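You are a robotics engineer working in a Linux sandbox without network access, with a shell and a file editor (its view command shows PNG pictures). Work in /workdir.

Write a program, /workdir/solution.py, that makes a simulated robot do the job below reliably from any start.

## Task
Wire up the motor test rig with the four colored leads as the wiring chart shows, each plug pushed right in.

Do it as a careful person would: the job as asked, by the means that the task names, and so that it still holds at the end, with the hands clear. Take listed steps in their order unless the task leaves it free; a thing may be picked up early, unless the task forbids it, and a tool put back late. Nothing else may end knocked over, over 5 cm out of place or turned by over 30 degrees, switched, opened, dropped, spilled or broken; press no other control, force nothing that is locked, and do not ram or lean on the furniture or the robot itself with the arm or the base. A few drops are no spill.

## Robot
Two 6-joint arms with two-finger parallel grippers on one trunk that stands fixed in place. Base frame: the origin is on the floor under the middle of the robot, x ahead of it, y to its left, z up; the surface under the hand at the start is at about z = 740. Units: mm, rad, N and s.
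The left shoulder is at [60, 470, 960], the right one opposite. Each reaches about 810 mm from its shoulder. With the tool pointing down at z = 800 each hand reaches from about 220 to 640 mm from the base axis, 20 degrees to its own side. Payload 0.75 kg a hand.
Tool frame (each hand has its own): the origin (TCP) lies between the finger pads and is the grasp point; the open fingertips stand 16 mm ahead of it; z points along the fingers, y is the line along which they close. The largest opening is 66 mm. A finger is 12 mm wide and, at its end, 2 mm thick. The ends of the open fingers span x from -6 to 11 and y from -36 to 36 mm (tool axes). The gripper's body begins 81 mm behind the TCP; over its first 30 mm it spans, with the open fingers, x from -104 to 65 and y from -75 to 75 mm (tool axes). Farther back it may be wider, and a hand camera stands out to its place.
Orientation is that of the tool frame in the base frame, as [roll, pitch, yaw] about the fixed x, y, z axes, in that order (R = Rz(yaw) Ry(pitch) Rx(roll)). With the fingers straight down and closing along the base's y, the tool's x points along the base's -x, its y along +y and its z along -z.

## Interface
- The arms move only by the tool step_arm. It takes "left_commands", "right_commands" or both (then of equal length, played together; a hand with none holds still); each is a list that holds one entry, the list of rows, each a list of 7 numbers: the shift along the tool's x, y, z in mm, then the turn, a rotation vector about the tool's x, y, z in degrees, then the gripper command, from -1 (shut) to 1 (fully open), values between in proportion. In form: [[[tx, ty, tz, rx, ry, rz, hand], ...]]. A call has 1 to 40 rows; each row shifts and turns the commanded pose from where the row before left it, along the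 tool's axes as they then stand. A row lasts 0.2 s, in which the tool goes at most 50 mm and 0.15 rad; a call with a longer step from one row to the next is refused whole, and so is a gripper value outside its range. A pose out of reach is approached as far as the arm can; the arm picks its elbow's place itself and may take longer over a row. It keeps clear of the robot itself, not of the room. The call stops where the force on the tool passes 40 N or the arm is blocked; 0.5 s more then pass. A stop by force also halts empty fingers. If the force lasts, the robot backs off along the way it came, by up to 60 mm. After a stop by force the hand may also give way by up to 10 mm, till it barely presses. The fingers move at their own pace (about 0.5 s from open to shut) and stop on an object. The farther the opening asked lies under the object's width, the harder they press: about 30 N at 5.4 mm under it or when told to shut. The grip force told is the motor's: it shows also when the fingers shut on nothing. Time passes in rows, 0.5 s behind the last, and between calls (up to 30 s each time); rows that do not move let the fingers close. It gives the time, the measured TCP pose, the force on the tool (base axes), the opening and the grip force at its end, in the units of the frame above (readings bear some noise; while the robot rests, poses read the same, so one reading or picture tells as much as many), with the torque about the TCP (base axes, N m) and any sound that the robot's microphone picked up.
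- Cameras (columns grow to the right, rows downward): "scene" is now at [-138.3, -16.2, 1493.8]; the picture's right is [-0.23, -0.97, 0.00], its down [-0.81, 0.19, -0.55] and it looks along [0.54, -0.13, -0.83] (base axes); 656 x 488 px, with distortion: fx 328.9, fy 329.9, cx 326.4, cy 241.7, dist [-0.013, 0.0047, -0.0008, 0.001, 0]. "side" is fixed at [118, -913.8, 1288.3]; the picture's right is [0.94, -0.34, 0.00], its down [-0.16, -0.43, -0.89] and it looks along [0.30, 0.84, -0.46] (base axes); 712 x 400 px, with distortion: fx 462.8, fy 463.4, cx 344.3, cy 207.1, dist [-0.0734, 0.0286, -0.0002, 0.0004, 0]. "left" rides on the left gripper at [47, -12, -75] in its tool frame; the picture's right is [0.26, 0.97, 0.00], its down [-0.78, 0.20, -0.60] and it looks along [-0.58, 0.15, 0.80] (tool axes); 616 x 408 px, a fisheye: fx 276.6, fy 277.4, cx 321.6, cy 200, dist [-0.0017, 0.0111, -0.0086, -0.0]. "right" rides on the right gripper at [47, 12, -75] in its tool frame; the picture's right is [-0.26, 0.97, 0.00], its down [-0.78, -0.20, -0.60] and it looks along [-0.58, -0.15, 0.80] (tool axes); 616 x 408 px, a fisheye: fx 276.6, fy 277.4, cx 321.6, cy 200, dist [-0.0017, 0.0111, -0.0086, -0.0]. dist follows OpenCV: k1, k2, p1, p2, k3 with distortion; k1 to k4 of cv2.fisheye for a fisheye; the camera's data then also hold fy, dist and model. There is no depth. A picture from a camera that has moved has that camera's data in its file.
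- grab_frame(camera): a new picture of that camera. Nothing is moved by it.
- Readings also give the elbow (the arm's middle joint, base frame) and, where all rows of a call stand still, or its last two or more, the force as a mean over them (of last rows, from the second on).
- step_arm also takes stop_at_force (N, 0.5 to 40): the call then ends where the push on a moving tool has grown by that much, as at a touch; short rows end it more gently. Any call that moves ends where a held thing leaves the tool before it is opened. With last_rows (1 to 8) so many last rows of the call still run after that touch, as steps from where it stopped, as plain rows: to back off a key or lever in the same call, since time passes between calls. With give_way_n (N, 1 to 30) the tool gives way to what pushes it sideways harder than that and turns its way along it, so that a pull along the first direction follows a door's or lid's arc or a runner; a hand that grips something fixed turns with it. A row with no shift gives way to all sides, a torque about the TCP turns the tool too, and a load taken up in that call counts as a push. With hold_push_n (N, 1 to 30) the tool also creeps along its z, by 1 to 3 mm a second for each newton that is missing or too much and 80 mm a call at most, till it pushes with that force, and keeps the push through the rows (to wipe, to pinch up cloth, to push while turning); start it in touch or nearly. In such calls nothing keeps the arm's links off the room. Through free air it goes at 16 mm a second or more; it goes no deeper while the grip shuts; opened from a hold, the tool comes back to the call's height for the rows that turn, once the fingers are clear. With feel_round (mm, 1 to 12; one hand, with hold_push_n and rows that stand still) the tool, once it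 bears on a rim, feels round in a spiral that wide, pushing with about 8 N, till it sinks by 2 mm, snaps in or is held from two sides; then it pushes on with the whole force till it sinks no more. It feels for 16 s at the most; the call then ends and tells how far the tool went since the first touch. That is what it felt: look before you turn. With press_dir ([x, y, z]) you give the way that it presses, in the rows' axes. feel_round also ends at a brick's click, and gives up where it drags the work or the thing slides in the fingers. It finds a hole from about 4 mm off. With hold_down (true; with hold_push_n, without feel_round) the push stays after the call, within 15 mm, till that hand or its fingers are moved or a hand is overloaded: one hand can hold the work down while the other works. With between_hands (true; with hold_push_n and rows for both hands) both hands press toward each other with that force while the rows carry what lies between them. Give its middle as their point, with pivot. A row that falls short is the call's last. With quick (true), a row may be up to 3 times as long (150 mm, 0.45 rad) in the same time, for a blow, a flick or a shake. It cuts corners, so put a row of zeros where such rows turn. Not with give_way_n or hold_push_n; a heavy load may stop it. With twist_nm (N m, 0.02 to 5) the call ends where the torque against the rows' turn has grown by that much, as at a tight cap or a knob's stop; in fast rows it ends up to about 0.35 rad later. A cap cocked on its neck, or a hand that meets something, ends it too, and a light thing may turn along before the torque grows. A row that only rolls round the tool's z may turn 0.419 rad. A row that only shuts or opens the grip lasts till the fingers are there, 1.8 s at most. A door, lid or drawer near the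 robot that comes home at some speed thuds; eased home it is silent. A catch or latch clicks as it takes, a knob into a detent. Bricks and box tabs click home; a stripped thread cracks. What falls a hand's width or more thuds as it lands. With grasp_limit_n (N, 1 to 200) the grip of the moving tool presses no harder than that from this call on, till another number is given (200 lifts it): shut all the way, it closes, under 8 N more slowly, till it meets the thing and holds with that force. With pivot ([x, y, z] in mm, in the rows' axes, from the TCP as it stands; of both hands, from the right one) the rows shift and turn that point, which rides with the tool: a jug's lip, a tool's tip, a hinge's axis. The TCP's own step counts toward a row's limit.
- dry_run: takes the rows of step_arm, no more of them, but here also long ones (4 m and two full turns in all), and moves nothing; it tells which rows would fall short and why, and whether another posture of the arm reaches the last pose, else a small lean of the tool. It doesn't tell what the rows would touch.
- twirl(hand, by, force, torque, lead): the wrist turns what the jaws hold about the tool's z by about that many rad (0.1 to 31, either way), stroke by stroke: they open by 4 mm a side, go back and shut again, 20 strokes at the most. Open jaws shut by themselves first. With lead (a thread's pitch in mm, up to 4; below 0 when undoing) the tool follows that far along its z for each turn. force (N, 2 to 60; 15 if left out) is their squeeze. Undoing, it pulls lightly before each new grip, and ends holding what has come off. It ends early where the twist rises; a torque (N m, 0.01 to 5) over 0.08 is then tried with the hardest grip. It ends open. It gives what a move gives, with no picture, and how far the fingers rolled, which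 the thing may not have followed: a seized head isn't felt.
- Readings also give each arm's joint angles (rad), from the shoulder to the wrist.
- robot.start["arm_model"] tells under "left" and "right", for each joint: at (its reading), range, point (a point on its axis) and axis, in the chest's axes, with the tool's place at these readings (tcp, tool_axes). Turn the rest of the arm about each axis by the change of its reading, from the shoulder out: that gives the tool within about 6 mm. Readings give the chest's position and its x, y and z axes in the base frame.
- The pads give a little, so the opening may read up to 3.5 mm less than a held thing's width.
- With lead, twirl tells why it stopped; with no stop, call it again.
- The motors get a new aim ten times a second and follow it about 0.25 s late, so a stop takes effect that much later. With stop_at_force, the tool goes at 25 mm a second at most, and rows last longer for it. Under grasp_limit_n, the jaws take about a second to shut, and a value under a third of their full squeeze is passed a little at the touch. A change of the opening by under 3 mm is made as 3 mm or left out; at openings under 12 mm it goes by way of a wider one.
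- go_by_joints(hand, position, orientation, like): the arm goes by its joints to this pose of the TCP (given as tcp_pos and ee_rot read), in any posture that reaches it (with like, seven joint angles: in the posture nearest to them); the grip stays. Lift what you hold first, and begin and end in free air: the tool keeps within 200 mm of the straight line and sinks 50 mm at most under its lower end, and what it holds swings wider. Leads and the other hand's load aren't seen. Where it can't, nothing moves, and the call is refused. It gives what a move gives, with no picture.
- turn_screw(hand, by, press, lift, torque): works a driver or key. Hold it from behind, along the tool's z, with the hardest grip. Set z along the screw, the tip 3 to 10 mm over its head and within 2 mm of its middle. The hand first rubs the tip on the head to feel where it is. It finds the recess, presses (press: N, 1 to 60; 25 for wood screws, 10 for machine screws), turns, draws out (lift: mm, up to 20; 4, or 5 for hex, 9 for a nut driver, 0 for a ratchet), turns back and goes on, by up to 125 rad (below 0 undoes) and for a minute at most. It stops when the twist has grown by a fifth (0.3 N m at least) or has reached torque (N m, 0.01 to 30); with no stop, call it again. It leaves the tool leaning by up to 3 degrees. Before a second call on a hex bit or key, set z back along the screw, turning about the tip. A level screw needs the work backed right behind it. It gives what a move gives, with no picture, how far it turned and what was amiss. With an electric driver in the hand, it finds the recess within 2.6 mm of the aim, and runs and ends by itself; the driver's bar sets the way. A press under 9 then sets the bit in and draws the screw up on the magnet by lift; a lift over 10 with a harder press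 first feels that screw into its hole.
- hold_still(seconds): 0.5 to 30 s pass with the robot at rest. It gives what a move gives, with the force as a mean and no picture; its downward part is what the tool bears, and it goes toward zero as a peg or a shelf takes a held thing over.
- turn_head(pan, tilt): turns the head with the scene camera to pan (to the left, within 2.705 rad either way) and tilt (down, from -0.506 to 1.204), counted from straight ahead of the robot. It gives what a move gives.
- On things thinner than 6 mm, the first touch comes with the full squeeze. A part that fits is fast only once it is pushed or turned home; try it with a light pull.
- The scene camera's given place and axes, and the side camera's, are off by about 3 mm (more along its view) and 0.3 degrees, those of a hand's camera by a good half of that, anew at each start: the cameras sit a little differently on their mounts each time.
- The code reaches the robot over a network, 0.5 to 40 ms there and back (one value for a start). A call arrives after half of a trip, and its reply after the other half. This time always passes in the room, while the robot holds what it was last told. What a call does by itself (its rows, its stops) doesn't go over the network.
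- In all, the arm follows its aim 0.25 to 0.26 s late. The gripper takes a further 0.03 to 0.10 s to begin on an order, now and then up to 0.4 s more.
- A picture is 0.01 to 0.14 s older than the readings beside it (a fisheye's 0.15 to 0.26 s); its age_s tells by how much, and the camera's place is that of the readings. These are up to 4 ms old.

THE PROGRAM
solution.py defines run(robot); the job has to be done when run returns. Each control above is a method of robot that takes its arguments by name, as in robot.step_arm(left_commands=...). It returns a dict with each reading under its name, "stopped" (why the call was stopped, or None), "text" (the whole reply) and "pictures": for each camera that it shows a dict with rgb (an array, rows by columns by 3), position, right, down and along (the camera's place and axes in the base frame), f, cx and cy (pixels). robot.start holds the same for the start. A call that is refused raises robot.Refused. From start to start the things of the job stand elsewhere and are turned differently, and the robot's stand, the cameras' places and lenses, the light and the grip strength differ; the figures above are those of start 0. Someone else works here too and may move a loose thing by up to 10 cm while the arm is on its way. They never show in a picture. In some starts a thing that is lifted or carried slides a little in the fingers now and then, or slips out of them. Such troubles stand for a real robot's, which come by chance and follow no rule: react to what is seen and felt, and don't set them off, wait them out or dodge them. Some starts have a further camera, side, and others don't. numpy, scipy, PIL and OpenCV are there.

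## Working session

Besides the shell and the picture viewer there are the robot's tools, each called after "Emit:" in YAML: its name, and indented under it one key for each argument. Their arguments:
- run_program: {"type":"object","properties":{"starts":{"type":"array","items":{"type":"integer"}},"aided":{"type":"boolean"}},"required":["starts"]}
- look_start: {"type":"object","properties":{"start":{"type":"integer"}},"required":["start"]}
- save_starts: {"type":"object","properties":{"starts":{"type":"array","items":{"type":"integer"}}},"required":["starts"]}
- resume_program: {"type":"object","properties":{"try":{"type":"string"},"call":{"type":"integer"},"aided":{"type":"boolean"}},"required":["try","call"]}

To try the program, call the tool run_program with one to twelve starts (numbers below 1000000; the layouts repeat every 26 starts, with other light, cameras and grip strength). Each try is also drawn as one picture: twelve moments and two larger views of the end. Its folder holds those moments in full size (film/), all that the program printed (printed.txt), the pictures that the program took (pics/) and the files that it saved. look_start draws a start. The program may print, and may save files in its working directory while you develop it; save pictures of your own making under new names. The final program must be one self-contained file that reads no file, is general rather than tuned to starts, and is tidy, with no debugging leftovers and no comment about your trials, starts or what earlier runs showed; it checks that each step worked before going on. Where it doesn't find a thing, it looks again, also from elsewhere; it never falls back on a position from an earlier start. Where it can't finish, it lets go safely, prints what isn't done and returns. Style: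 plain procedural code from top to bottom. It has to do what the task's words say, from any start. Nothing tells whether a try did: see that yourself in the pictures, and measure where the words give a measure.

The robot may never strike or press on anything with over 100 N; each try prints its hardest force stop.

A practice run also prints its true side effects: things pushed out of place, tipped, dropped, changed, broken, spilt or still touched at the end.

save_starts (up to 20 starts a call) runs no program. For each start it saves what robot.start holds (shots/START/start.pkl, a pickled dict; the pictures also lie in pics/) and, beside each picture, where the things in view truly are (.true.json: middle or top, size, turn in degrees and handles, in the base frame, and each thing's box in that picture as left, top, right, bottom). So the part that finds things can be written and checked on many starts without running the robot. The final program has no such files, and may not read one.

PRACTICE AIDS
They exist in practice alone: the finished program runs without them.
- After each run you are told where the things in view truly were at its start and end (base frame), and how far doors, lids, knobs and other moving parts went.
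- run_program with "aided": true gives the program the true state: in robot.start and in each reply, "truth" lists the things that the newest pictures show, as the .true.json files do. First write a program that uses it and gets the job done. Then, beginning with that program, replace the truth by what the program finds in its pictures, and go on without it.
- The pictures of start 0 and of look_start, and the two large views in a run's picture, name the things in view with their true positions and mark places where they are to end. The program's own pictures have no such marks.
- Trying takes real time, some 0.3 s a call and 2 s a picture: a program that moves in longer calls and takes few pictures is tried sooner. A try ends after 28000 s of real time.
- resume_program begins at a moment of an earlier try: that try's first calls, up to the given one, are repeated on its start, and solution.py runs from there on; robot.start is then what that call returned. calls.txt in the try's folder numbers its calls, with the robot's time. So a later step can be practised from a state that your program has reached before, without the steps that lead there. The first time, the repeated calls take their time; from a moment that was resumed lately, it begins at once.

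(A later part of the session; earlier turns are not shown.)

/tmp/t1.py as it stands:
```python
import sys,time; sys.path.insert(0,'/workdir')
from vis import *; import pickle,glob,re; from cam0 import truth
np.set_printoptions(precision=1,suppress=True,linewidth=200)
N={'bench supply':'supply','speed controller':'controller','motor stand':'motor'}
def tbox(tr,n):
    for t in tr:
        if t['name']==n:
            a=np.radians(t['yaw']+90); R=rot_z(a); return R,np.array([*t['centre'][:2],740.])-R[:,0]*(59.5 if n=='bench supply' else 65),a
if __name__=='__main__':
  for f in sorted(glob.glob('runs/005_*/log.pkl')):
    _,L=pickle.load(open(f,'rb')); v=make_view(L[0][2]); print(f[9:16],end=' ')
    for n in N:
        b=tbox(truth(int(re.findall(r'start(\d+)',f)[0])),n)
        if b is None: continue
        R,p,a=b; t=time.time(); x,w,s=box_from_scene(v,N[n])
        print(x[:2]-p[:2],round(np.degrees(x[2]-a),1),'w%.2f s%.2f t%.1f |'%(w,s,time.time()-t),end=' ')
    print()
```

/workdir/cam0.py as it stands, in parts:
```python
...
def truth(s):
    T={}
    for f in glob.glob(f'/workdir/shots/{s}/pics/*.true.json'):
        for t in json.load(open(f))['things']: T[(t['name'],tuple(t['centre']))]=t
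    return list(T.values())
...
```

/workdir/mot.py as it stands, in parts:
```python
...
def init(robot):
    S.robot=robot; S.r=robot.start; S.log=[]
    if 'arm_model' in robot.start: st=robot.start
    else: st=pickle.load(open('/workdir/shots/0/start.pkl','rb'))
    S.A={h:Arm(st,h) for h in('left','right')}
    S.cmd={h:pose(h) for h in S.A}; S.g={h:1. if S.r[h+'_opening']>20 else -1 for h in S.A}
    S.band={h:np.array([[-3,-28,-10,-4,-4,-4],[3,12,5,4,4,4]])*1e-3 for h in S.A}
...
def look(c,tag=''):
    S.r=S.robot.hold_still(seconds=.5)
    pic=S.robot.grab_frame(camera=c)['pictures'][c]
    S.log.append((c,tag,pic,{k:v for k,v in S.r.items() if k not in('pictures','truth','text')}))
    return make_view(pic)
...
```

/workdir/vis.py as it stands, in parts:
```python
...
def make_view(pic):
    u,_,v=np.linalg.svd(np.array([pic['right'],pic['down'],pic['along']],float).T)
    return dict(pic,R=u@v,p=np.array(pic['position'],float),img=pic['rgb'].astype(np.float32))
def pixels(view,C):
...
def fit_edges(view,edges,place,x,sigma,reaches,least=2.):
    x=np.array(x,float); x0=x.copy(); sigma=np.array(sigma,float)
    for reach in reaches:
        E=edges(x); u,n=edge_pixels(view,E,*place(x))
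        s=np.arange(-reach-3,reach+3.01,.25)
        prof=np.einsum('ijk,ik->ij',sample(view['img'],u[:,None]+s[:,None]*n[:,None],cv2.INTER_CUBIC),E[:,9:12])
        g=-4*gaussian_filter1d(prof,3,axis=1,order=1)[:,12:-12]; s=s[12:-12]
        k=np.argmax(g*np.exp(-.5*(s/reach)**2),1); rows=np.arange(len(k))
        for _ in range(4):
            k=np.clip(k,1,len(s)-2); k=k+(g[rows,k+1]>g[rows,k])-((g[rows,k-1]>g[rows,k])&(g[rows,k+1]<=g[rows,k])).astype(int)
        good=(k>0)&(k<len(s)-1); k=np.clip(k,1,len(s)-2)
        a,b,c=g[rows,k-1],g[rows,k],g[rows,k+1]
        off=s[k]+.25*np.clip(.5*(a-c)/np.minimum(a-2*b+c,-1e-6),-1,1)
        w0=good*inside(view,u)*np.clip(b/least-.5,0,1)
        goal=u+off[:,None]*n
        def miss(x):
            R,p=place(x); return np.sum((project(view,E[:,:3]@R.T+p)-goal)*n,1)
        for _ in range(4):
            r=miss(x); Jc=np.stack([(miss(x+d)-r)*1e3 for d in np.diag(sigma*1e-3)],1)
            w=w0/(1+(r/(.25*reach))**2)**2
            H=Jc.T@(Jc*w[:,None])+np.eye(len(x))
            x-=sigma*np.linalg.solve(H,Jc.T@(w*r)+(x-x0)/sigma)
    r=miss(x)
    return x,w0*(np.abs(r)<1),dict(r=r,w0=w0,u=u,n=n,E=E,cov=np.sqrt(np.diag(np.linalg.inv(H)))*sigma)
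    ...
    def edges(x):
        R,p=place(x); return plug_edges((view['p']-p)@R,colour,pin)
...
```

View /workdir/v/a.png

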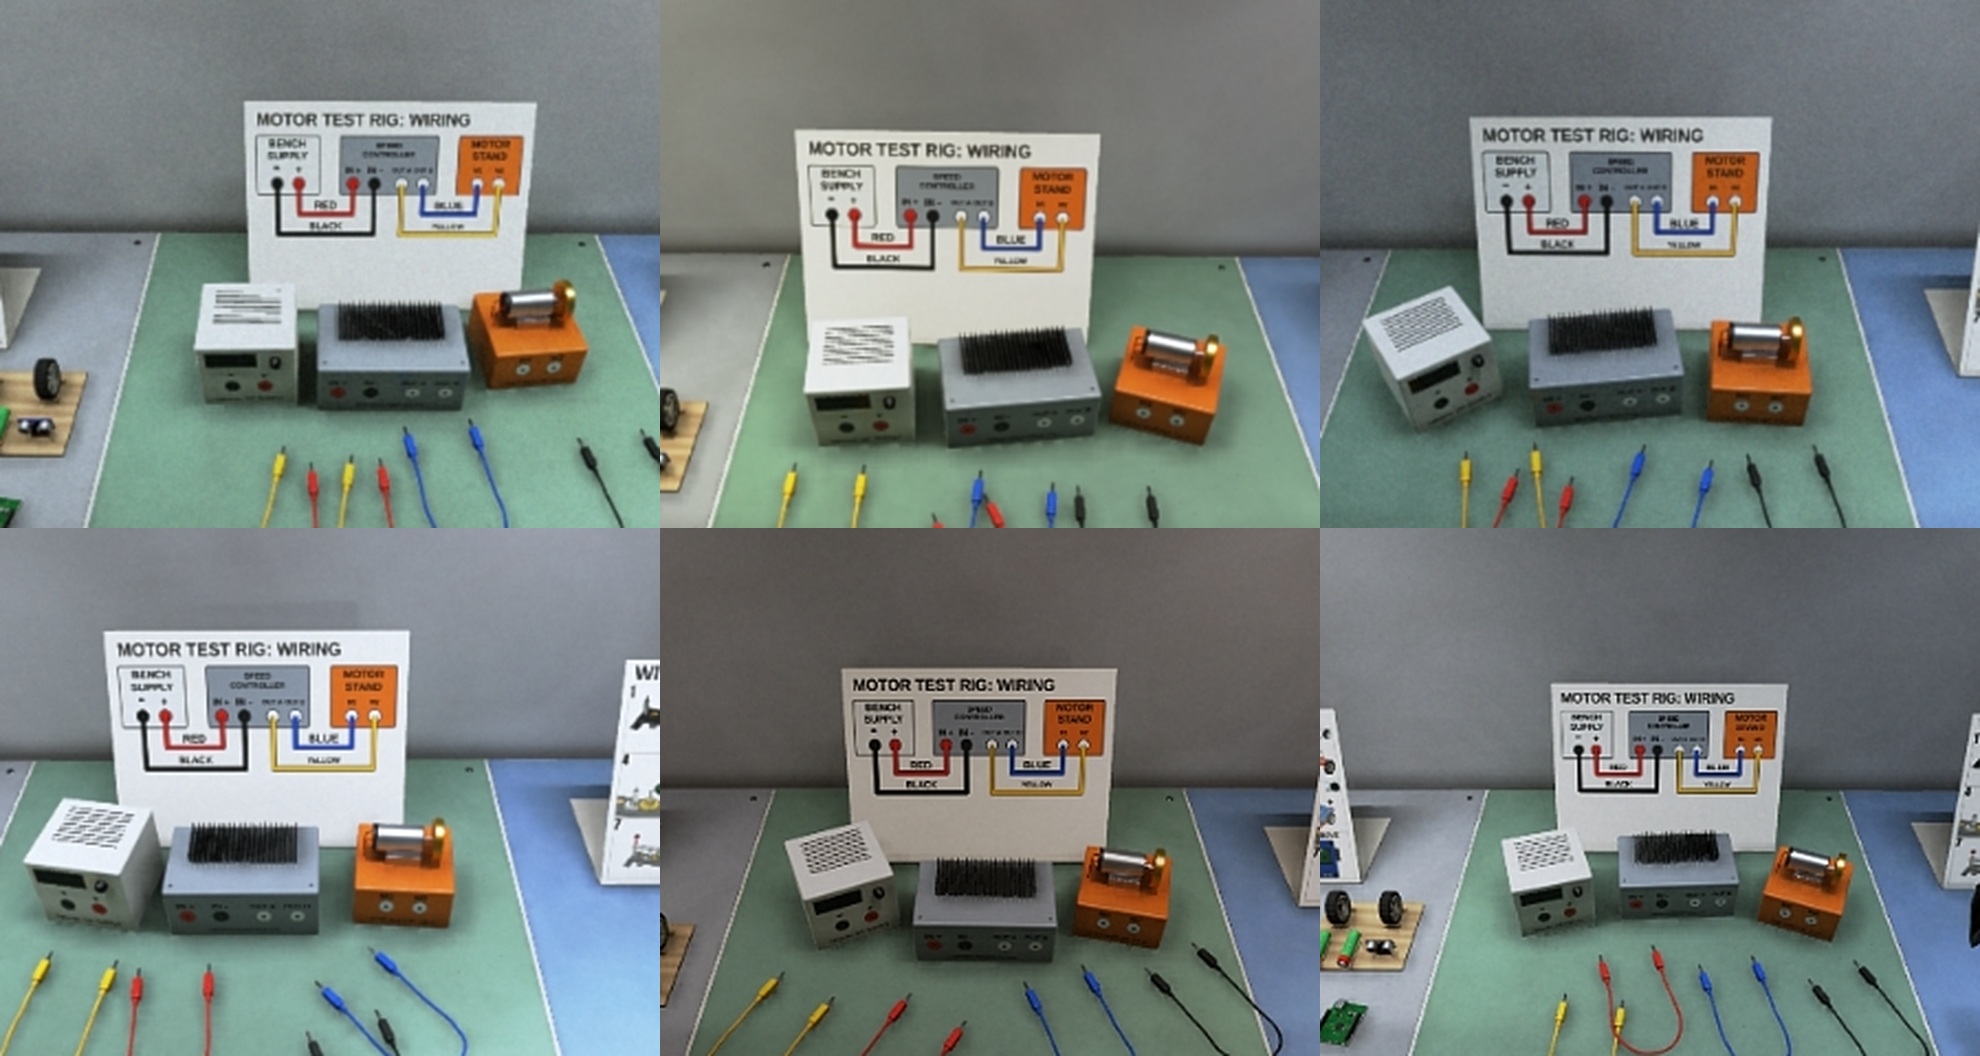

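```bash
mkdir -p /workdir/src && cd /workdir/src && cat > a_base.py <<'E'
"""Wires up the motor test rig as its wiring chart shows.

The head camera reads the chart and finds the three boxes and the loose plugs. Each plug is
taken by the hand that reaches it, or laid down for the other hand, aimed at its socket with
the hand's camera and pushed straight in till it snaps. Units: mm, rad and N.
"""
import itertools
from types import SimpleNamespace
import pickle  #D

import cv2
import numpy as np
from scipy.ndimage import gaussian_filter1d
from scipy.spatial.transform import Rotation
np.set_printoptions(precision=1, suppress=True, linewidth=200)  #D

TABLE = 740.0
UP = np.array([0, 0, 1.0])
HANDS = {'left': 1, 'right': -1}

# Weights of red, green and blue under which a thing is brighter than what surrounds it.
BRIGHT = np.array([0.3, 0.5, 0.2])
PALE = np.array([0, 0.5, 0.5])
TINT = {'red': np.array([0.7, -0.7, 0]), 'blue': np.array([-0.6, 0, 0.6]),
        'yellow': np.array([0.6, 0, -0.6]), 'black': -BRIGHT}

# A box's frame lies at the foot of the middle of its face: x into the box, y left, z up.
# The sockets are listed from left to right, as on the chart: y, radius and tint of the disc.
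BOXES = {
    'supply': dict(half=65, foot=-0.5, top=108.8, height=112,
                   sockets={'-': (22, 9.9, -BRIGHT), '+': (-22, 9.45, TINT['red'])}),
    'controller': dict(half=100, foot=1.0, top=82.2, height=98,
                       sockets={'IN+': (72, 9.45, TINT['red']), 'IN-': (28, 9.9, -BRIGHT),
                                'OUT A': (-28, 9.3, BRIGHT), 'OUT B': (-72, 9.3, BRIGHT)}),
    'motor': dict(half=65, foot=2.6, top=70.6, height=132,
                  sockets={'M1': (22, 9.4, PALE), 'M2': (-22, 9.4, PALE)}),
}
BOX_DEPTH = 130
SOCKET_HEIGHT = 40.0
SOCKETS = [(box, label) for box in BOXES for label in BOXES[box]['sockets']]

# A plug's frame lies in the middle of its square body, with x along the pin.
PLUG_HALF = 5.5
PLUG_FRONT = 15.0
PIN = 18.0

OPEN = 26.0      # opening of the fingers around a plug
HELD = 10.0      # opening read with a plug between the fingers
HOVER = 120.0    # height above a plug from which it is first looked at
OVER_SOCKET = np.array([-50, 0, 125.0])   # place of the hand from which it sees a box's face


# ---------------------------------------------------------------- geometry

def rot(vector):
    return Rotation.from_rotvec(vector).as_matrix()


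def rot_y(angle):
    c, s = np.cos(angle), np.sin(angle)
    return np.array([[c, 0, s], [0, 1, 0], [-s, 0, c]])


def rot_z(angle):
    c, s = np.cos(angle), np.sin(angle)
    return np.array([[c, -s, 0], [s, c, 0], [0, 0, 1]])


def rotvec(R):
    return Rotation.from_matrix(R).as_rotvec()


def heading_of(R):
    return np.arctan2(R[1, 0], R[0, 0])


def wrap(angle):
    return (angle + np.pi) % (2 * np.pi) - np.pi


def unit(v):
    return v / (np.linalg.norm(v, axis=-1, keepdims=True) + 1e-9)


def ramp(value, low, high):
    return np.clip((value - low) / (high - low), 0, 1)


def grid(xs, ys, zs):
    return np.array(list(itertools.product(xs, ys, zs)), float)


def tool_axes(heading, tilt, roll=0.0):
    """Fingers down, then tilted forward, rolled about the forward line and turned to heading."""
    c, s = np.cos(roll), np.sin(roll)
    return rot_z(heading) @ np.array([[1, 0, 0], [0, c, -s], [0, s, c]]) @ rot_y(np.pi - tilt)


def tool_angles(R):
    heading, roll, pitch = Rotation.from_matrix(R @ rot_y(np.pi)).as_euler('ZXY')
    return np.array([heading, -pitch, roll])


def socket_offset(socket):
    return np.array([0, BOXES[socket[0]]['sockets'][socket[1]][0], SOCKET_HEIGHT])


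def socket_pose(rig, socket):
    p, R = rig.boxes[socket[0]]
    return p + R @ socket_offset(socket), R


def finger_points(opening, side):
    """Points on the outline of one finger, in the tool's frame."""
    points = []
    for up in np.linspace(0, 96, 9):
        wide = min(5 + 0.38 * up, 27)
        inner, outer = opening / 2 + 0.09 * up, opening / 2 + min(2 + 0.5 * up, 30)
        points.append(grid([2.5 - wide, 2.5, 2.5 + wide], [side * inner, side * outer], [18 - up]))
    return np.vstack(points)


HAND_POINTS = np.vstack([
    finger_points(OPEN, 1), finger_points(OPEN, -1),
    grid([-30, 30], np.linspace(-75, 75, 9), [-81]),
    grid(np.linspace(-115, -40, 5), [-22, 0, 22], [-85]),
    grid([45, 65], [-22, 0, 22], [-65])])
HAND_AND_PLUG_POINTS = np.vstack([HAND_POINTS, grid([-34, -20, 25], [0], [12, 34])])

E
cat > b_arm.py <<'E'

# ---------------------------------------------------------------- the arms

def make_arm(start, hand):
    model = start['arm_model'][hand]
    points = np.array(model['point'] + [model['tcp']]) @ np.array(start['chest axes'])
    shoulder, elbow, wrist, tcp = points[[1, 3, 5, 7]] + start['chest position']
    return SimpleNamespace(
        shoulder=shoulder, links=np.linalg.norm([elbow - shoulder, wrist - elbow, tcp - wrist], axis=1),
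        # By how much each joint's command leads it once it moves backward or forward.
        lead=np.array([[-3, -24, -9, -5, -5, -6], [3, 14, 6, 5, 5, 6]]) * 1e-3,
        command=None, grip=1.0, parked=False)


def joints_for(arm, p, R):
    """Waist, shoulder, elbow, forearm roll, wrist pitch and wrist roll for a pose of the tool."""
    upper, fore, tool = arm.links
    w = p - tool * R[:, 2] - arm.shoulder
    waist = np.arctan2(w[1], w[0])
    elbow = np.arccos(np.clip((w @ w - upper ** 2 - fore ** 2) / (2 * upper * fore), -1, 1))
    shoulder = (np.arctan2(np.hypot(w[0], w[1]), w[2])
                - np.arctan2(fore * np.sin(elbow), upper + fore * np.cos(elbow)))
    M = (rot_z(waist) @ rot_y(shoulder + elbow)).T @ R
    return np.array([waist, shoulder, elbow, np.arctan2(M[1, 2], M[0, 2]),
                     np.arccos(np.clip(M[2, 2], -1, 1)), np.arctan2(M[2, 1], -M[2, 0])])


def pose_for(arm, q):
    upper = rot_z(q[0]) @ rot_y(q[1])
    fore = upper @ rot_y(q[2])
    tool = fore @ rot_z(q[3]) @ rot_y(q[4]) @ rot_z(q[5])
    return arm.shoulder + arm.links @ np.array([upper[:, 2], fore[:, 2], tool[:, 2]]), tool


def leeway(arm, p, R):
    """How far a pose is from the arm's limits and its singular postures; below 0 it won't do."""
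    q = joints_for(arm, p, R)
    reach = np.linalg.norm(p - arm.links[2] * R[:, 2] - arm.shoulder)
    return min((arm.links[0] + arm.links[1] - 14 - reach) / 100, (reach - 190) / 100,
               q[4] - 0.2, 2.0 - q[4], 1.6 - abs(q[3]), 2.9 - abs(q[5]))


def clearance(rig, p, R, points=HAND_POINTS):
    """Distance from the hand to the boxes, the supply's knob and the plugs that are in."""
    blocks = [(name, (0, -b['half'], -50), (BOX_DEPTH, b['half'], b['height']))
              for name, b in BOXES.items()]
    blocks.append(('supply', (-12, -52, 80), (0, -28, 104)))
    blocks += [(s[0], socket_offset(s) - (45, 6, 6), socket_offset(s) + (0, 6, 6)) for s in rig.filled]
    placed = points @ R.T + p
    local = {name: (placed - at) @ axes for name, (at, axes) in rig.boxes.items()}
    least = np.inf
    for name, low, high in blocks:
        out = np.maximum(low - local[name], local[name] - high)
        inside = np.minimum(out.max(1), 0)
        least = min(least, (np.linalg.norm(np.maximum(out, 0), axis=1) + inside).min())
    return least


def measured(bot, hand):
    return (np.array(bot.reply[hand + '_tcp_pos'], float),
            Rotation.from_euler('xyz', bot.reply[hand + '_ee_rot']).as_matrix())


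def force_on(bot, hand):
    return np.array(bot.reply.get(hand + '_mean force', bot.reply[hand + '_contact_force']))


def holds_plug(bot, hand):
    return bot.arms[hand].grip < -0.9 and bot.reply[hand + '_opening'] > HELD - 3


def send(bot, hand, poses, still=0, step=35.0):
    """Commands the tool through the poses, then rests; False if the robot stopped on the way."""
    arm = bot.arms[hand]
    arm.parked = False
    track = [arm.command]
    for p, R in poses:
        p0, R0 = track[-1]
        turn = rotvec(R0.T @ R)
        n = int(np.ceil(max(np.linalg.norm(p - p0) / step, np.linalg.norm(turn) / 0.13, 0.5)))
        track += [(p0 + (p - p0) * i / n, R0 @ rot(turn * i / n)) for i in range(1, n + 1)]
    track += [track[-1]] * still
    for first in range(0, len(track) - 1, 40):
        part = track[first:first + 41]
        rows = [np.r_[(p - p0) @ R0, np.degrees(rotvec(R0.T @ R)), arm.grip].tolist()
                for (p0, R0), (p, R) in zip(part, part[1:])]
        bot.reply = bot.robot.step_arm(**{hand + '_commands': [rows]})
        arm.command = part[-1]
        extra = [l for l in bot.reply['text'].split('\n') if not l.startswith(('left', 'right', 'chest', 'head ', 't:', 'stops so'))]  #D
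        if extra: print('   !', hand, round(bot.reply['t']), extra)  #D
        if bot.reply['stopped']:
            arm.command = measured(bot, hand)
            return False
    return True


def set_fingers(bot, hand, opening):
    bot.arms[hand].grip = opening / 33 - 1
    return send(bot, hand, [], still=4)


def nudge(bot, hand, p, R, free=True, still=0):
    """A short, exact move: each joint's command leads by what the joint's friction takes."""
    arm = bot.arms[hand]
    now, goal = joints_for(arm, *measured(bot, hand)), joints_for(arm, p, R)
    way = wrap(goal - now)
    lead = np.clip(wrap(joints_for(arm, *arm.command) - now), *arm.lead)
    aim = goal + np.where(way > 0.001, arm.lead[1], np.where(way < -0.001, arm.lead[0], lead))
    done = send(bot, hand, [pose_for(arm, aim)], still, step=20)
    if done and free:
        lead = wrap(aim - joints_for(arm, *measured(bot, hand)))
        for j in np.flatnonzero(np.abs(way) > 0.002):
            edge = int(way[j] > 0)
            gain = 0.6 if j in (1, 2) else 0.3
            arm.lead[edge, j] += gain * np.clip(lead[j] - arm.lead[edge, j], -0.012, 0.012)
        arm.lead[1] = np.maximum(arm.lead[1], arm.lead[0])
    return done


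def settle(bot, hand, p, R, within=1.5, tries=3):
    for _ in range(tries):
        if not nudge(bot, hand, p, R):
            return False
        if np.linalg.norm(measured(bot, hand)[0] - p) < within:
            break
    return True


def path_through(stations):
    """Close-set poses through stations given as x, y, z, heading, tilt and roll."""
    poses = []
    for a, b in zip(stations, stations[1:]):
        n = int(np.ceil(max(np.linalg.norm((b - a)[:3]) / 32, np.linalg.norm((b - a)[3:]) / 0.11) - 0.01))
        poses += [(s[:3], tool_axes(*s[3:])) for s in np.linspace(a, b, n + 1)[1:]]
    return poses


def travel(bot, rig, hand, p, R):
    """Goes to a pose in free air by the lowest way that keeps off the boxes and the arm's limits."""
    arm = bot.arms[hand]
    points = HAND_AND_PLUG_POINTS if holds_plug(bot, hand) else HAND_POINTS

    def station(p, R):
        angles, waist = tool_angles(R), joints_for(arm, p, R)[0]
        return np.r_[p, waist + wrap(angles[0] - waist), angles[1:]]

    def margin(p, R):
        return min(leeway(arm, p, R) + 0.05, (clearance(rig, p, R, points) - 18) / 100)

    begin, end = station(*arm.command), station(p, R)
    enough = min(0, margin(*arm.command), margin(p, R)) - 0.01
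    best = None
    for height, tilt in itertools.product((85, 130, 185, 240), (None, 0.15, 0.0, 0.4)):
        over = np.array([begin, end])
        over[:, 2] = np.maximum(over[:, 2], TABLE + height)
        middle = [] if tilt is None else [np.r_[np.mean(over, 0)[:4], tilt, 0]]
        poses = path_through([begin, over[0], *middle, over[1], end]) or [(p, R)]
        worst = min(margin(*pose) for pose in poses)
        if best is None or worst > best[0]:
            best = worst, poses
        if worst >= enough:
            break
    if best[0] < enough or height > 130 or tilt is not None: print('   path', hand, round(best[0], 2), round(enough, 2), height, tilt)  #D
    return send(bot, hand, best[1])


def park(bot, rig, hand):
    """Takes the hand out of the head camera's view and out of the other hand's way."""
    arm = bot.arms[hand]
    if arm.parked:
        return
    pose = np.array([290, 430 * HANDS[hand], 1000.0]), tool_axes(0, 0.1)
    if rig.boxes:
        arm.parked = travel(bot, rig, hand, *pose)
    else:
        arm.parked = send(bot, hand, [pose], step=45)

E
cat > c_see.py <<'E'

# ---------------------------------------------------------------- pictures

def look(bot, camera):
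    """A picture taken at rest, with the camera's pose and the part that no finger hides."""
    bot.reply = bot.robot.hold_still(seconds=0.5)
    picture = bot.robot.grab_frame(camera=camera)['pictures'][camera]
    bot.log.append(dict(camera=camera, picture=picture, reply={k: v for k, v in bot.reply.items() if k not in ('pictures', 'text')}, tag=bot.tag))  #D
    return make_view(bot, camera, picture)


def make_view(bot, camera, picture):
    u, _, v = np.linalg.svd(np.array([picture['right'], picture['down'], picture['along']]).T)
    view = dict(picture, R=u @ v, p=np.array(picture['position'], float),
                image=picture['rgb'].astype(np.float32))
    clear = np.zeros(view['image'].shape[:2], np.float32)
    clear[3:-3, 3:-3] = 1
    if camera in HANDS:
        rows, columns = np.indices(clear.shape)
        clear[np.hypot(columns - view['cx'], rows - view['cy']) > 295] = 0
        p, R = view['tool'] = measured(bot, camera)
        for side in (1, -1):
            outline = project(view, finger_points(bot.reply[camera + '_opening'], side) @ R.T + p)
            cv2.fillConvexPoly(clear, cv2.convexHull(outline.astype(np.int32)), 0)
    view['clear'] = clear
    return view


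def project(view, points):
    x, y, z = np.moveaxis((points - view['p']) @ view['R'], -1, 0)
    k = view['dist']
    if view['model'] == 'fisheye':
        r = np.hypot(x, y) + 1e-9
        angle = np.arctan2(r, z)
        t = np.minimum(angle * angle, 2)
        scale = angle * (1 + t * (k[0] + t * (k[1] + t * (k[2] + t * k[3])))) / r
        u, v = x * scale, y * scale
    else:
        a, b = x / z, y / z
        r = a * a + b * b
        scale = 1 + r * (k[0] + r * (k[1] + r * k[4]))
        u = a * scale + 2 * k[2] * a * b + k[3] * (r + 2 * a * a)
        v = b * scale + k[2] * (r + 2 * b * b) + 2 * k[3] * a * b
    return np.stack([view['f'] * u + view['cx'], view['fy'] * v + view['cy']], -1)


def sample(image, pixels, mode=cv2.INTER_LINEAR):
    pixels = pixels.astype(np.float32)
    return cv2.remap(image, pixels[..., 0], pixels[..., 1], mode, borderMode=cv2.BORDER_REPLICATE)


# An outline is an array with a row for each point on it: the point, the edge's direction,
# the outward direction and the tint of the inside.

def line(a, b, outward, tint, step=4.0):
    a, b = np.array(a, float), np.array(b, float)
    n = int(np.linalg.norm(b - a) / step) + 1
    return np.hstack([np.linspace(a, b, n), np.tile(np.r_[unit(b - a), outward, tint], (n, 1))])


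def ring(middle, radius, tint, n):
    angle = np.arange(n) * 2 * np.pi / n
    outward = np.stack([0 * angle, np.cos(angle), np.sin(angle)], 1)
    return np.hstack([middle + radius * outward, np.cross([1, 0, 0], outward), outward,
                      np.tile(tint, (n, 1))])


def outline_pixels(view, outline, p, R):
    points = outline[:, :3] @ R.T + p
    pixels = project(view, points)
    along = unit(project(view, points + outline[:, 3:6] @ R.T) - pixels)
    normal = np.stack([-along[:, 1], along[:, 0]], 1)
    outward = project(view, points + outline[:, 6:9] @ R.T) - pixels
    return pixels, normal * np.sign(np.sum(normal * outward, 1))[:, None]


def best_shift(view, outline, p, R, shifts, blur, soft, masked=True):
    """The shift with which the outline meets the picture's edges best: score and new place."""
    if blur not in view:
        image = cv2.GaussianBlur(view['image'], (0, 0), blur)
        view[blur] = [cv2.Sobel(image, -1, dx, 1 - dx, scale=blur / 8) for dx in (1, 0)]
    normal = outline_pixels(view, outline, p, R)[1]
    pixels = project(view, (outline[:, :3] @ R.T + p)[:, None] + shifts)
    a, b = (np.einsum('ijk,ik->ij', sample(slope, pixels), outline[:, 9:]) for slope in view[blur])
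    match = -(a * normal[:, :1] + b * normal[:, 1:]) / np.sqrt(a * a + b * b + soft ** 2)
    scores = np.mean(match * sample(view['clear'], pixels) if masked else match, 0)
    return scores.max(), p + shifts[np.argmax(scores)]


def edge_offsets(view, outline, pixels, normal, reach):
    """For each point of the outline, the way to the nearest strong edge and a weight for it."""
    way = np.arange(-reach - 3, reach + 3.01, 0.25)
    strip = sample(view['image'], pixels[:, None] + way[:, None] * normal[:, None], cv2.INTER_CUBIC)
    profile = np.einsum('ijk,ik->ij', strip, outline[:, 9:])
    fall, way = -4 * gaussian_filter1d(profile, 3, axis=1, order=1)[:, 12:-12], way[12:-12]
    rows, last = np.arange(len(fall)), len(way) - 1
    k = np.argmax(fall * np.exp(-0.5 * (way / reach) ** 2), 1)
    for _ in range(4):
        k = np.clip(k, 1, last - 1)
        k = k + np.argmax([fall[rows, k + d] for d in (-1, 0, 1)], 0) - 1
    found = (k > 0) & (k < last)
    k = np.clip(k, 1, last - 1)
    a, b, c = (fall[rows, k + d] for d in (-1, 0, 1))
    peak = np.clip(0.5 * (a - c) / np.minimum(a - 2 * b + c, -1e-6), -1, 1)
    return way[k] + 0.25 * peak, found * ramp(b, 1, 3)


def fit_outline(view, outline, place, sigma, reaches, masked=True):
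    """Moves an outline onto the picture's edges.

    place(x) gives the pose for the free values x, which are expected within sigma of zero.
    Returns the pose and the share of the visible outline that lies on an edge.
    """
    sigma = np.array(sigma, float)
    x = np.zeros(len(sigma))

    def miss(x):
        p, R = place(x)
        return np.sum((project(view, outline[:, :3] @ R.T + p) - goal) * normal, 1)

    for reach in reaches:
        pixels, normal = outline_pixels(view, outline, *place(x))
        offsets, weight = edge_offsets(view, outline, pixels, normal, reach)
        seen = sample(view['clear'], pixels[None])[0] if masked else np.ones(len(pixels))
        goal = pixels + offsets[:, None] * normal
        for _ in range(4):
            r = miss(x)
            slopes = np.stack([(miss(x + d) - r) * 1e3 for d in np.diag(sigma * 1e-3)], 1)
            w = seen * weight / (1 + (4 * r / reach) ** 2) ** 2
            x -= sigma * np.linalg.solve(slopes.T @ (slopes * w[:, None]) + np.eye(len(x)),
                                         slopes.T @ (w * r) + x / sigma)
    view.setdefault('dbg', []).append(dict(u=pixels, w0=seen * weight, r=miss(x)))  #D
    return (*place(x), np.sum(seen * weight * (np.abs(miss(x)) < 1)) / max(seen.sum(), len(seen) / 3))


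# ---------------------------------------------------------------- boxes and sockets

def box_outline(name, with_lid=False):
    box = BOXES[name]
    half, foot, top = box['half'] - 6, box['foot'], box['top']
    parts = [ring((0, y, SOCKET_HEIGHT), radius, tint, 24) for y, radius, tint in box['sockets'].values()]
    parts += [line((0, -half, foot), (0, half, foot), -UP, -np.array([0, 0.6, 0.4])),
              line((0, -half, top), (0, half, top), UP, -BRIGHT)]
    if name == 'supply':   # its display
        parts += [line((0, -10, 76.1), (0, 51, 76.1), -UP, -BRIGHT),
                  line((0, -10, 101.5), (0, 51, 101.5), UP, -BRIGHT),
                  line((0, 54.1, 80), (0, 54.1, 98), (0, 1, 0), -BRIGHT),
                  line((0, -13.7, 80), (0, -13.7, 98), (0, -1, 0), -BRIGHT)]
    if with_lid:
        tint = np.array([0.5, 0, -0.5] if name == 'motor' else [0.4, -0.1, 0.5])
        parts += [line((6, side * box['half'], top), (BOX_DEPTH - 6, side * box['half'], top),
                       (0, side, 0), tint) for side in (1, -1)]
    return np.vstack(parts)


def box_from_above(view, name, known=None):
    """Finds a box in the head camera's picture, near its known pose or on the whole table."""
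    outline = box_outline(name, with_lid=True)
    if known:
        middle, headings = known[0], [heading_of(known[1])]
        shifts = grid(range(-12, 13, 3), range(-12, 13, 3), [0])
    else:
        middle, headings = np.array([520, 0, TABLE]), np.radians(range(-50, 51, 10))
        shifts = grid(range(-180, 181, 4), range(-480, 481, 4), [0])
    found = [(*best_shift(view, outline[::3], middle, rot_z(a), shifts, 1.2, 4), a) for a in headings]
    _, p, heading = max(found, key=lambda f: f[0])
    return fit_outline(view, outline, lambda x: (p + [x[0], x[1], 0], rot_z(heading + x[2])),
                       [10, 10, 0.2], [4, 3, 2, 1.5, 1.5])


def box_from_hand(view, name, p, R):
    """Finds a box's face in a hand camera's picture, near the given pose."""
    outline = box_outline(name)
    shifts = grid(range(-18, 19, 6), range(-24, 25, 2), range(-24, 25, 2)) @ R.T
    p = best_shift(view, outline, p, R, shifts, 2.0, 2)[1]
    middle = SOCKET_HEIGHT * UP

    def place(x):
        Q = rot(x[3:]) @ R
        return p + (R - Q) @ middle + x[:3], Q

    return fit_outline(view, outline, place, [15, 15, 15, 0.06, 0.06, 0.06], [8, 6, 4, 3, 2, 1.5, 1.5])


def socket_from_hand(view, socket, p, R, span, depth):
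    """Finds a socket's disc within span of p across the face and about depth along the sight."""
    _, radius, tint = BOXES[socket[0]]['sockets'][socket[1]]
    outline = ring(np.zeros(3), radius, tint, 48)
    across = np.arange(-span, span + 0.1, 0.7)
    p = best_shift(view, outline, p, R, grid([0], across, across) @ R.T, 1.2, 2, masked=False)[1]
    sight = (p - view['p']) / ((p - view['p']) @ R[:, 0])
    p, _, share = fit_outline(view, outline, lambda x: (p + R[:, 1:] @ x[:2] + sight * x[2], R),
                              [3, 3, depth], [3, 2, 1.5], masked=False)
    return p, share


# ---------------------------------------------------------------- plugs

def top_view(view, xs, ys, height):
    """The picture laid on a level plane: the places, their colours and which of them are seen."""
    places = np.stack(np.meshgrid(xs, ys, [height], indexing='ij'), -1)[:, :, 0]
    pixels = project(view, places)
    colours = sample(view['image'], pixels, cv2.INTER_CUBIC).clip(0, 255)
    return places, colours, sample(view['clear'], pixels) > 0.5


def off_boxes(rig, places, margin):
    free = np.ones(places.shape[:2], bool)
    for name, (p, R) in rig.boxes.items():
        local = (places - p) @ R
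        free &= (local[..., 0] < -margin) | (np.abs(local[..., 1]) > BOXES[name]['half'] + margin)
    return free


def colour_maps(colours, seen, step):
    """How much each place looks like each colour of lead, and like the green mat."""
    green = seen & (colours[..., 1] > 1.04 * colours[..., 0]) & (colours[..., 1] > 0.9 * colours[..., 2])
    green &= colours[..., 1] > 50
    mat = np.median(colours[green], 0) if green.sum() > 50 else np.array([130, 165, 140.0])
    r, g, b = np.moveaxis(np.log((colours + 10) / (mat + 10)), -1, 0).astype(np.float32)
    maps = {'red': ramp(r - np.maximum(g, b), 0.3, 1.0) * ramp(g - b, 0.5, 0.25),
            'yellow': ramp(g - b, 0.15, 0.65) * ramp(r - b, 0.3, 0.7),
            'blue': ramp(b - np.maximum(r, g), 0.15, 0.6) * ramp(b - r, 0.35, 0.8)}
    light = np.maximum(np.maximum(r, g), b)
    disc = cv2.getStructuringElement(cv2.MORPH_ELLIPSE, (int(22 / step) | 1,) * 2)
    dip = cv2.morphologyEx(light, cv2.MORPH_BLACKHAT, disc)
    coloured = np.max(list(maps.values()), 0)
    maps['black'] = ramp(dip, 0.2, 0.7) * ramp(light, -0.3, -0.6) * ramp(coloured, 0.6, 0.2)
    maps['mat'] = (np.hypot(r - g, b - g) < 0.1) & (light > -0.7)
    return {name: (m * seen).astype(np.float32) for name, m in maps.items()}


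def plug_kernel(heading, step):
    """A filter for a plug's body with the cable behind it and nothing beside or before it."""
    x, y = np.meshgrid(*[np.arange(-int(44 / step), int(44 / step) + 1) * step] * 2, indexing='ij')
    along = x * np.cos(heading) + y * np.sin(heading)
    aside = np.abs(y * np.cos(heading) - x * np.sin(heading))
    kernel = 0
    for weight, back, front, near, far in ((1, -14, 14, -9, 5.5), (-0.5, -22, 20, 9, 13), (-0.4, 19, 30, -9, 6),
                                           (0.3, -36, -17, -9, 2.5), (-0.2, -40, -22, 5, 9)):
        patch = (ramp(np.minimum(along - back, front - along), -step / 2, step / 2)
                 * ramp(np.minimum(aside - near, far - aside), -step / 2, step / 2))
        kernel = kernel + weight * patch / patch.sum()
    return kernel.astype(np.float32)


def plug_spots(places, likeness, step, count, penalty=0):
    """The best places for a plug in a colour map: score, place and heading."""
    headings = np.radians(range(-180, 180, 10))
    scores = np.array([cv2.filter2D(likeness, -1, plug_kernel(a, step), borderType=cv2.BORDER_CONSTANT)
                       for a in headings])
    best, spots = scores.max(0) - penalty, []
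    for _ in range(count):
        i, j = np.unravel_index(np.argmax(best), best.shape)
        heading = headings[np.argmax(scores[:, i, j])]
        spots.append(SimpleNamespace(score=best[i, j], p=places[i, j], heading=heading))
        local = (places - places[i, j]) @ rot_z(heading)
        best[(np.abs(local[..., 0] + 8) < 38) & (np.abs(local[..., 1]) < 10)] = -9
    return spots


def plug_outline(eye, colour, with_pin=True):
    """A plug's outline in its own frame, as seen from the eye."""
    tint, axes, parts = TINT[colour], np.eye(3), []
    size, rounding = np.array([PLUG_FRONT, PLUG_HALF, PLUG_HALF]), 1.5
    for k, si, sj in itertools.product(range(3), (1, -1), (1, -1)):
        i, j = (k + 1) % 3, (k + 2) % 3
        if (si * eye[i] > size[i]) == (sj * eye[j] > size[j]):
            continue
        corner = si * (size[i] - rounding) * axes[i] + sj * (size[j] - rounding) * axes[j]
        out = unit(np.cross(axes[k], eye - corner))
        out *= np.sign(out @ (si * axes[i] + sj * axes[j]))
        edge = corner + rounding * out
        if k == 0:
            parts.append(line(edge - 2 * axes[0], edge + 13 * axes[0], out, tint, 1))
        elif corner[0] > 0 or k == 2:
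            parts.append(line(edge - 3.3 * axes[k], edge + 3.3 * axes[k], out, tint, 0.8))
    aside, ahead = unit(np.cross(axes[0], eye)), axes[0]
    for out in (aside, -aside):
        parts.append(line(-18 * ahead + 3.75 * out, -26 * ahead + 2.7 * out, out, tint, 1))
    if with_pin:
        hidden = 4 * max(25 - eye[0], 1) / np.hypot(eye[1], eye[2])
        for out in (aside, -aside):
            parts.append(line(min(17 + hidden, 27) * ahead + 1.9 * out, 30 * ahead + 1.9 * out, out, -BRIGHT, 1))
        end = (PLUG_FRONT + PIN - 1.6) * ahead
        onward = unit(np.cross(aside, eye - end))
        onward *= np.sign(onward[0])
        for a in np.linspace(-0.7, 0.7, 7):
            out = onward * np.cos(a) + aside * np.sin(a)
            parts.append([np.r_[end + 1.6 * out, aside * np.cos(a) - onward * np.sin(a), out, -BRIGHT]])
    return np.vstack(parts)


def plug_on_table(view, colour, near, span):
    """Finds the loose plug of this colour that lies nearest to a place; None if there is none."""
    steps = np.arange(-span - 40, span + 40, 1.0)
    places, colours, seen = top_view(view, near[0] + steps, near[1] + steps, near[2])
    distance = np.linalg.norm(places - near, axis=-1)
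    for spot in plug_spots(places, colour_maps(colours, seen, 1.0)[colour], 1.0, 2, 0.3 * distance / span):
        sight = (spot.p - view['p']) / (spot.p - view['p'])[2]
        outline = plug_outline((view['p'] - spot.p) @ rot_z(spot.heading), colour)

        def place(x):
            return spot.p + [x[0], x[1], 0] + x[2] * sight, rot_z(spot.heading + x[3]) @ rot([x[4], x[5], 0])

        p, R, share = fit_outline(view, outline, place, [5, 5, 10, 0.2, 0.05, 0.03], [6, 4, 3, 2, 2, 1.5])
        print('   table %s %s %.0f score %.2f share %.2f' % (colour, p, np.degrees(heading_of(R)), spot.score, share))  #D
        if spot.score > 0.45 and share > 0.4:
            return SimpleNamespace(p=p, heading=heading_of(R))
    return None


def plug_in_hand(view, colour, held):
    """Measures the held plug's pose in the tool's frame anew, starting from the last one."""
    tcp, T = view['tool']
    p, R = tcp + T @ held[0], T @ held[1]
    outline = plug_outline((view['p'] - p) @ R, colour)
    shifts = grid(np.arange(-8, 8.1, 0.5), np.arange(-2, 2.1, 0.5), [0]) @ R.T
    p = best_shift(view, outline, p, R, shifts, 1.2, 2, masked=False)[1]
    p, R, share = fit_outline(view, outline, lambda x: (p + T @ x[:3], R @ rot(x[3:])),
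                              [3, 2, 3, 0.01, 0.05, 0.015], [5, 4, 3, 2, 2, 1.5], masked=False)
    return ((p - tcp) @ T, T.T @ R), share


def gap_at_socket(view, colour, p, R):
    """How far a plug stands out of the socket at p, and how well it is seen."""
    seat = p - PLUG_FRONT * R[:, 0]
    found = []
    for roll in np.radians(range(-30, 31, 15)):
        Q = R @ rot([roll, 0, 0])
        outline = plug_outline((view['p'] - seat) @ Q, colour, with_pin=False)
        shifts = grid(np.arange(-18, 3, 0.5), [-1, 0, 1], [0]) @ R.T
        found.append((*best_shift(view, outline, seat, Q, shifts, 1.2, 2), Q, outline))
    _, start, Q, outline = max(found, key=lambda f: f[0])
    middle, _, share = fit_outline(view, outline, lambda x: (start + R[:, :2] @ x[:2], Q @ rot([x[2], 0, x[3]])),
                                   [3, 1, 0.1, 0.03], [3, 2, 1.5])
    return (seat - middle) @ R[:, 0], share


# ---------------------------------------------------------------- the chart

def read_chart(view, rig):
    """The two sockets of each colour of lead, or None if the picture doesn't show them."""
    image = view['image']
    behind = project(view, rig.boxes['controller'][0] + [BOX_DEPTH, 0, 130])
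    r, g, b = np.moveaxis(np.log(image + 10), -1, 0)
    orange = ((r - b > 0.7) & (r - g > 0.25) & (g - b > 0.15)).astype(np.uint8)
    orange[int(behind[1]):] = 0
    orange = cv2.morphologyEx(cv2.morphologyEx(orange, cv2.MORPH_CLOSE, np.ones((3, 3))),
                              cv2.MORPH_OPEN, np.ones((5, 5)))
    blocks = [s for s in cv2.connectedComponentsWithStats(orange)[2][1:] if s[2] > 12 and s[3] > 10]
    for left, top, wide, high, _ in sorted(blocks, key=lambda s: abs(s[0] - behind[0])):
        # The wires drop from the terminals, which stand in a row left of the orange block's end.
        first = max(int(left - 3.3 * wide), 0)
        strip = np.log(image[top + int(0.65 * high):top + int(1.7 * high), first:left + wide] + 10)
        r, g, b = np.moveaxis(strip - np.percentile(strip, 70, axis=(0, 1)), -1, 0).astype(np.float32)
        likeness = {'red': r - g - np.abs(g - b), 'blue': b - r, 'yellow': np.minimum(r, g) - b,
                    'black': -np.maximum(np.maximum(r, g), b)}
        ends = []
        for colour, m in likeness.items():
            m = cv2.morphologyEx(m, cv2.MORPH_TOPHAT, np.ones((1, int(wide / 5) | 1)))
            upright = cv2.erode(cv2.dilate(m, np.ones((1, 2))), np.ones((int(0.4 * high), 1)), borderValue=0).max(0)
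            for _ in range(2):
                column = int(np.argmax(upright))
                ends.append((column, colour, upright[column]))
                upright[max(column - 3, 0):column + 4] = 0
        ends.sort()
        print('   chart', [(c, n, round(float(s), 2)) for c, n, s in ends])  #D
        wiring = {colour: [s for s, end in zip(SOCKETS, ends) if end[1] == colour] for colour in TINT}
        if (min(end[2] for end in ends) > 0.12 and np.diff([end[0] for end in ends]).min() > wide / 5
                and all(a[0] != b[0] for a, b in wiring.values())):
            return wiring
    return None

E
cat > /tmp/b.py <<'E'
import sys; sys.path.insert(0,'/tmp')
from t1 import N,tbox,truth
import glob,re,time
exec(open('/workdir/src/a_base.py').read()+open('/workdir/src/b_arm.py').read()+open('/workdir/src/c_see.py').read())
for f in sorted(glob.glob('/workdir/runs/005_*/log.pkl')):
    _,L=pickle.load(open(f,'rb')); v=make_view(None,'scene',L[0][2]); s=int(re.findall(r'start(\d+)',f)[0]); t=time.time()
    rig=SimpleNamespace(boxes={}); o=[]
    for n in N:
        p,R,w=box_from_above(v,N[n]); rig.boxes[N[n]]=p,R; b=tbox(truth(s),n)
        if b: o+=[(p-b[1])[:2],round(w,2)]
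    print(s,*o,round(time.time()-t,1)); w=read_chart(v,rig); print(w and [[x[1] for x in a] for a in w.values()])
E
cd /workdir; python /tmp/b.py
```

```text
0 [1.9 1.6] 0.88 [0.8 2.1] 0.96 [-1.6  2. ] 0.93 6.8
   chart [(14, 'black', 1.61), (23, 'red', 0.48), (49, 'red', 0.52), (57, 'black', 1.2), (70, 'yellow', 0.32), (104, 'blue', 0.57), (114, 'yellow', 0.42), (124, 'blue', 0.79)]
[['+', 'IN+'], ['OUT B', 'M2'], ['OUT A', 'M1'], ['-', 'IN-']]
13 [-4.3 -1.8] 0.87 [-5.6 -1.2] 0.97 [-7.5  0.2] 1.0 7.6
   chart [(18, 'black', 1.47), (28, 'red', 0.62), (54, 'red', 0.46), (63, 'black', 1.09), (77, 'yellow', 0.36), (112, 'blue', 0.72), (122, 'yellow', 0.47), (133, 'blue', 0.92)]
[['+', 'IN+'], ['OUT B', 'M2'], ['OUT A', 'M1'], ['-', 'IN-']]
18 [ 6.6 -0.2] 0.83 [ 6.1 -1.4] 0.95 [ 5.3 -3.5] 1.0 6.9
   chart [(15, 'black', 1.67), (25, 'red', 0.52), (50, 'red', 0.73), (60, 'black', 1.84), (72, 'yellow', 0.47), (108, 'blue', 0.73), (118, 'yellow', 0.44), (128, 'blue', 0.98)]
[['+', 'IN+'], ['OUT B', 'M2'], ['OUT A', 'M1'], ['-', 'IN-']]
19 [-7.8  4.5] 0.9 [-6.1  4.2] 0.93 [-5.8  4.9] 1.0 6.9
   chart [(10, 'black', 1.48), (20, 'red', 0.65), (46, 'red', 0.6), (56, 'black', 1.85), (69, 'yellow', 0.46), (79, 'blue', 0.8), (104, 'blue', 0.66), (114, 'yellow', 0.44)]
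[['+', 'IN+'], ['OUT B', 'M1'], ['OUT A', 'M2'], ['-', 'IN-']]
2 [7.1 4.6] 0.86 [7.1 2.8] 1.0 [6.1 2.6] 1.0 6.0
   chart [(17, 'black', 2.78), (26, 'red', 0.84), (49, 'red', 0.8), (58, 'black', 2.71), (70, 'yellow', 0.7), (79, 'blue', 0.88), (102, 'blue', 0.91), (110, 'yellow', 0.7)]
[['+', 'IN+'], ['OUT B', 'M1'], ['OUT A', 'M2'], ['-', 'IN-']]
21 [8.2 4.3] 0.87 [6.8 2.8] 0.92 [6.1 0.8] 1.0 7.1
   chart [(13, 'black', 1.96), (21, 'red', 0.65), (41, 'red', 0.69), (49, 'black', 2.2), (58, 'yellow', 0.68), (67, 'blue', 0.87), (94, 'yellow', 0.41), (103, 'blue', 0.83)]
[['+', 'IN+'], ['OUT B', 'M2'], ['OUT A', 'M1'], ['-', 'IN-']]
23 [-5.2 -3.5] 0.88 [-6.  -2.8] 0.96 [-6.6 -2.9] 1.0 6.9
   chart [(15, 'black', 1.22), (24, 'red', 0.34), (49, 'red', 0.48), (58, 'black', 1.33), (71, 'yellow', 0.34), (105, 'blue', 0.44), (114, 'yellow', 0.42), (124, 'blue', 0.59)]
[['+', 'IN+'], ['OUT B', 'M2'], ['OUT A', 'M1'], ['-', 'IN-']]
3 [-0.4  5. ] 0.9 [-1.9  6. ] 0.93 [-3.   6.6] 1.0 7.6
   chart [(14, 'black', 1.77), (24, 'red', 0.51), (48, 'red', 0.49), (58, 'black', 1.95), (70, 'yellow', 0.48), (80, 'blue', 0.53), (105, 'blue', 0.79), (114, 'yellow', 0.45)]
[['+', 'IN+'], ['OUT B', 'M1'], ['OUT A', 'M2'], ['-', 'IN-']]
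7 [3.4 3.3] 0.92 [2.4 3.4] 0.94 7.3
   chart [(12, 'black', 1.74), (20, 'red', 0.61), (39, 'red', 0.64), (47, 'black', 1.59), (57, 'yellow', 0.46), (64, 'blue', 0.64), (83, 'blue', 0.59), (90, 'yellow', 0.39)]
[['+', 'IN+'], ['OUT B', 'M1'], ['OUT A', 'M2'], ['-', 'IN-']]
9 [-4.9 -0.7] 0.92 [-6.4 -0.6] 0.92 [-8.2  0.1] 1.0 6.7
   chart [(11, 'black', 1.0), (19, 'red', 0.33), (39, 'red', 0.3), (48, 'black', 0.95), (59, 'yellow', 0.28), (87, 'blue', 0.5), (95, 'yellow', 0.3), (103, 'blue', 0.68)]
[['+', 'IN+'], ['OUT B', 'M2'], ['OUT A', 'M1'], ['-', 'IN-']]
```

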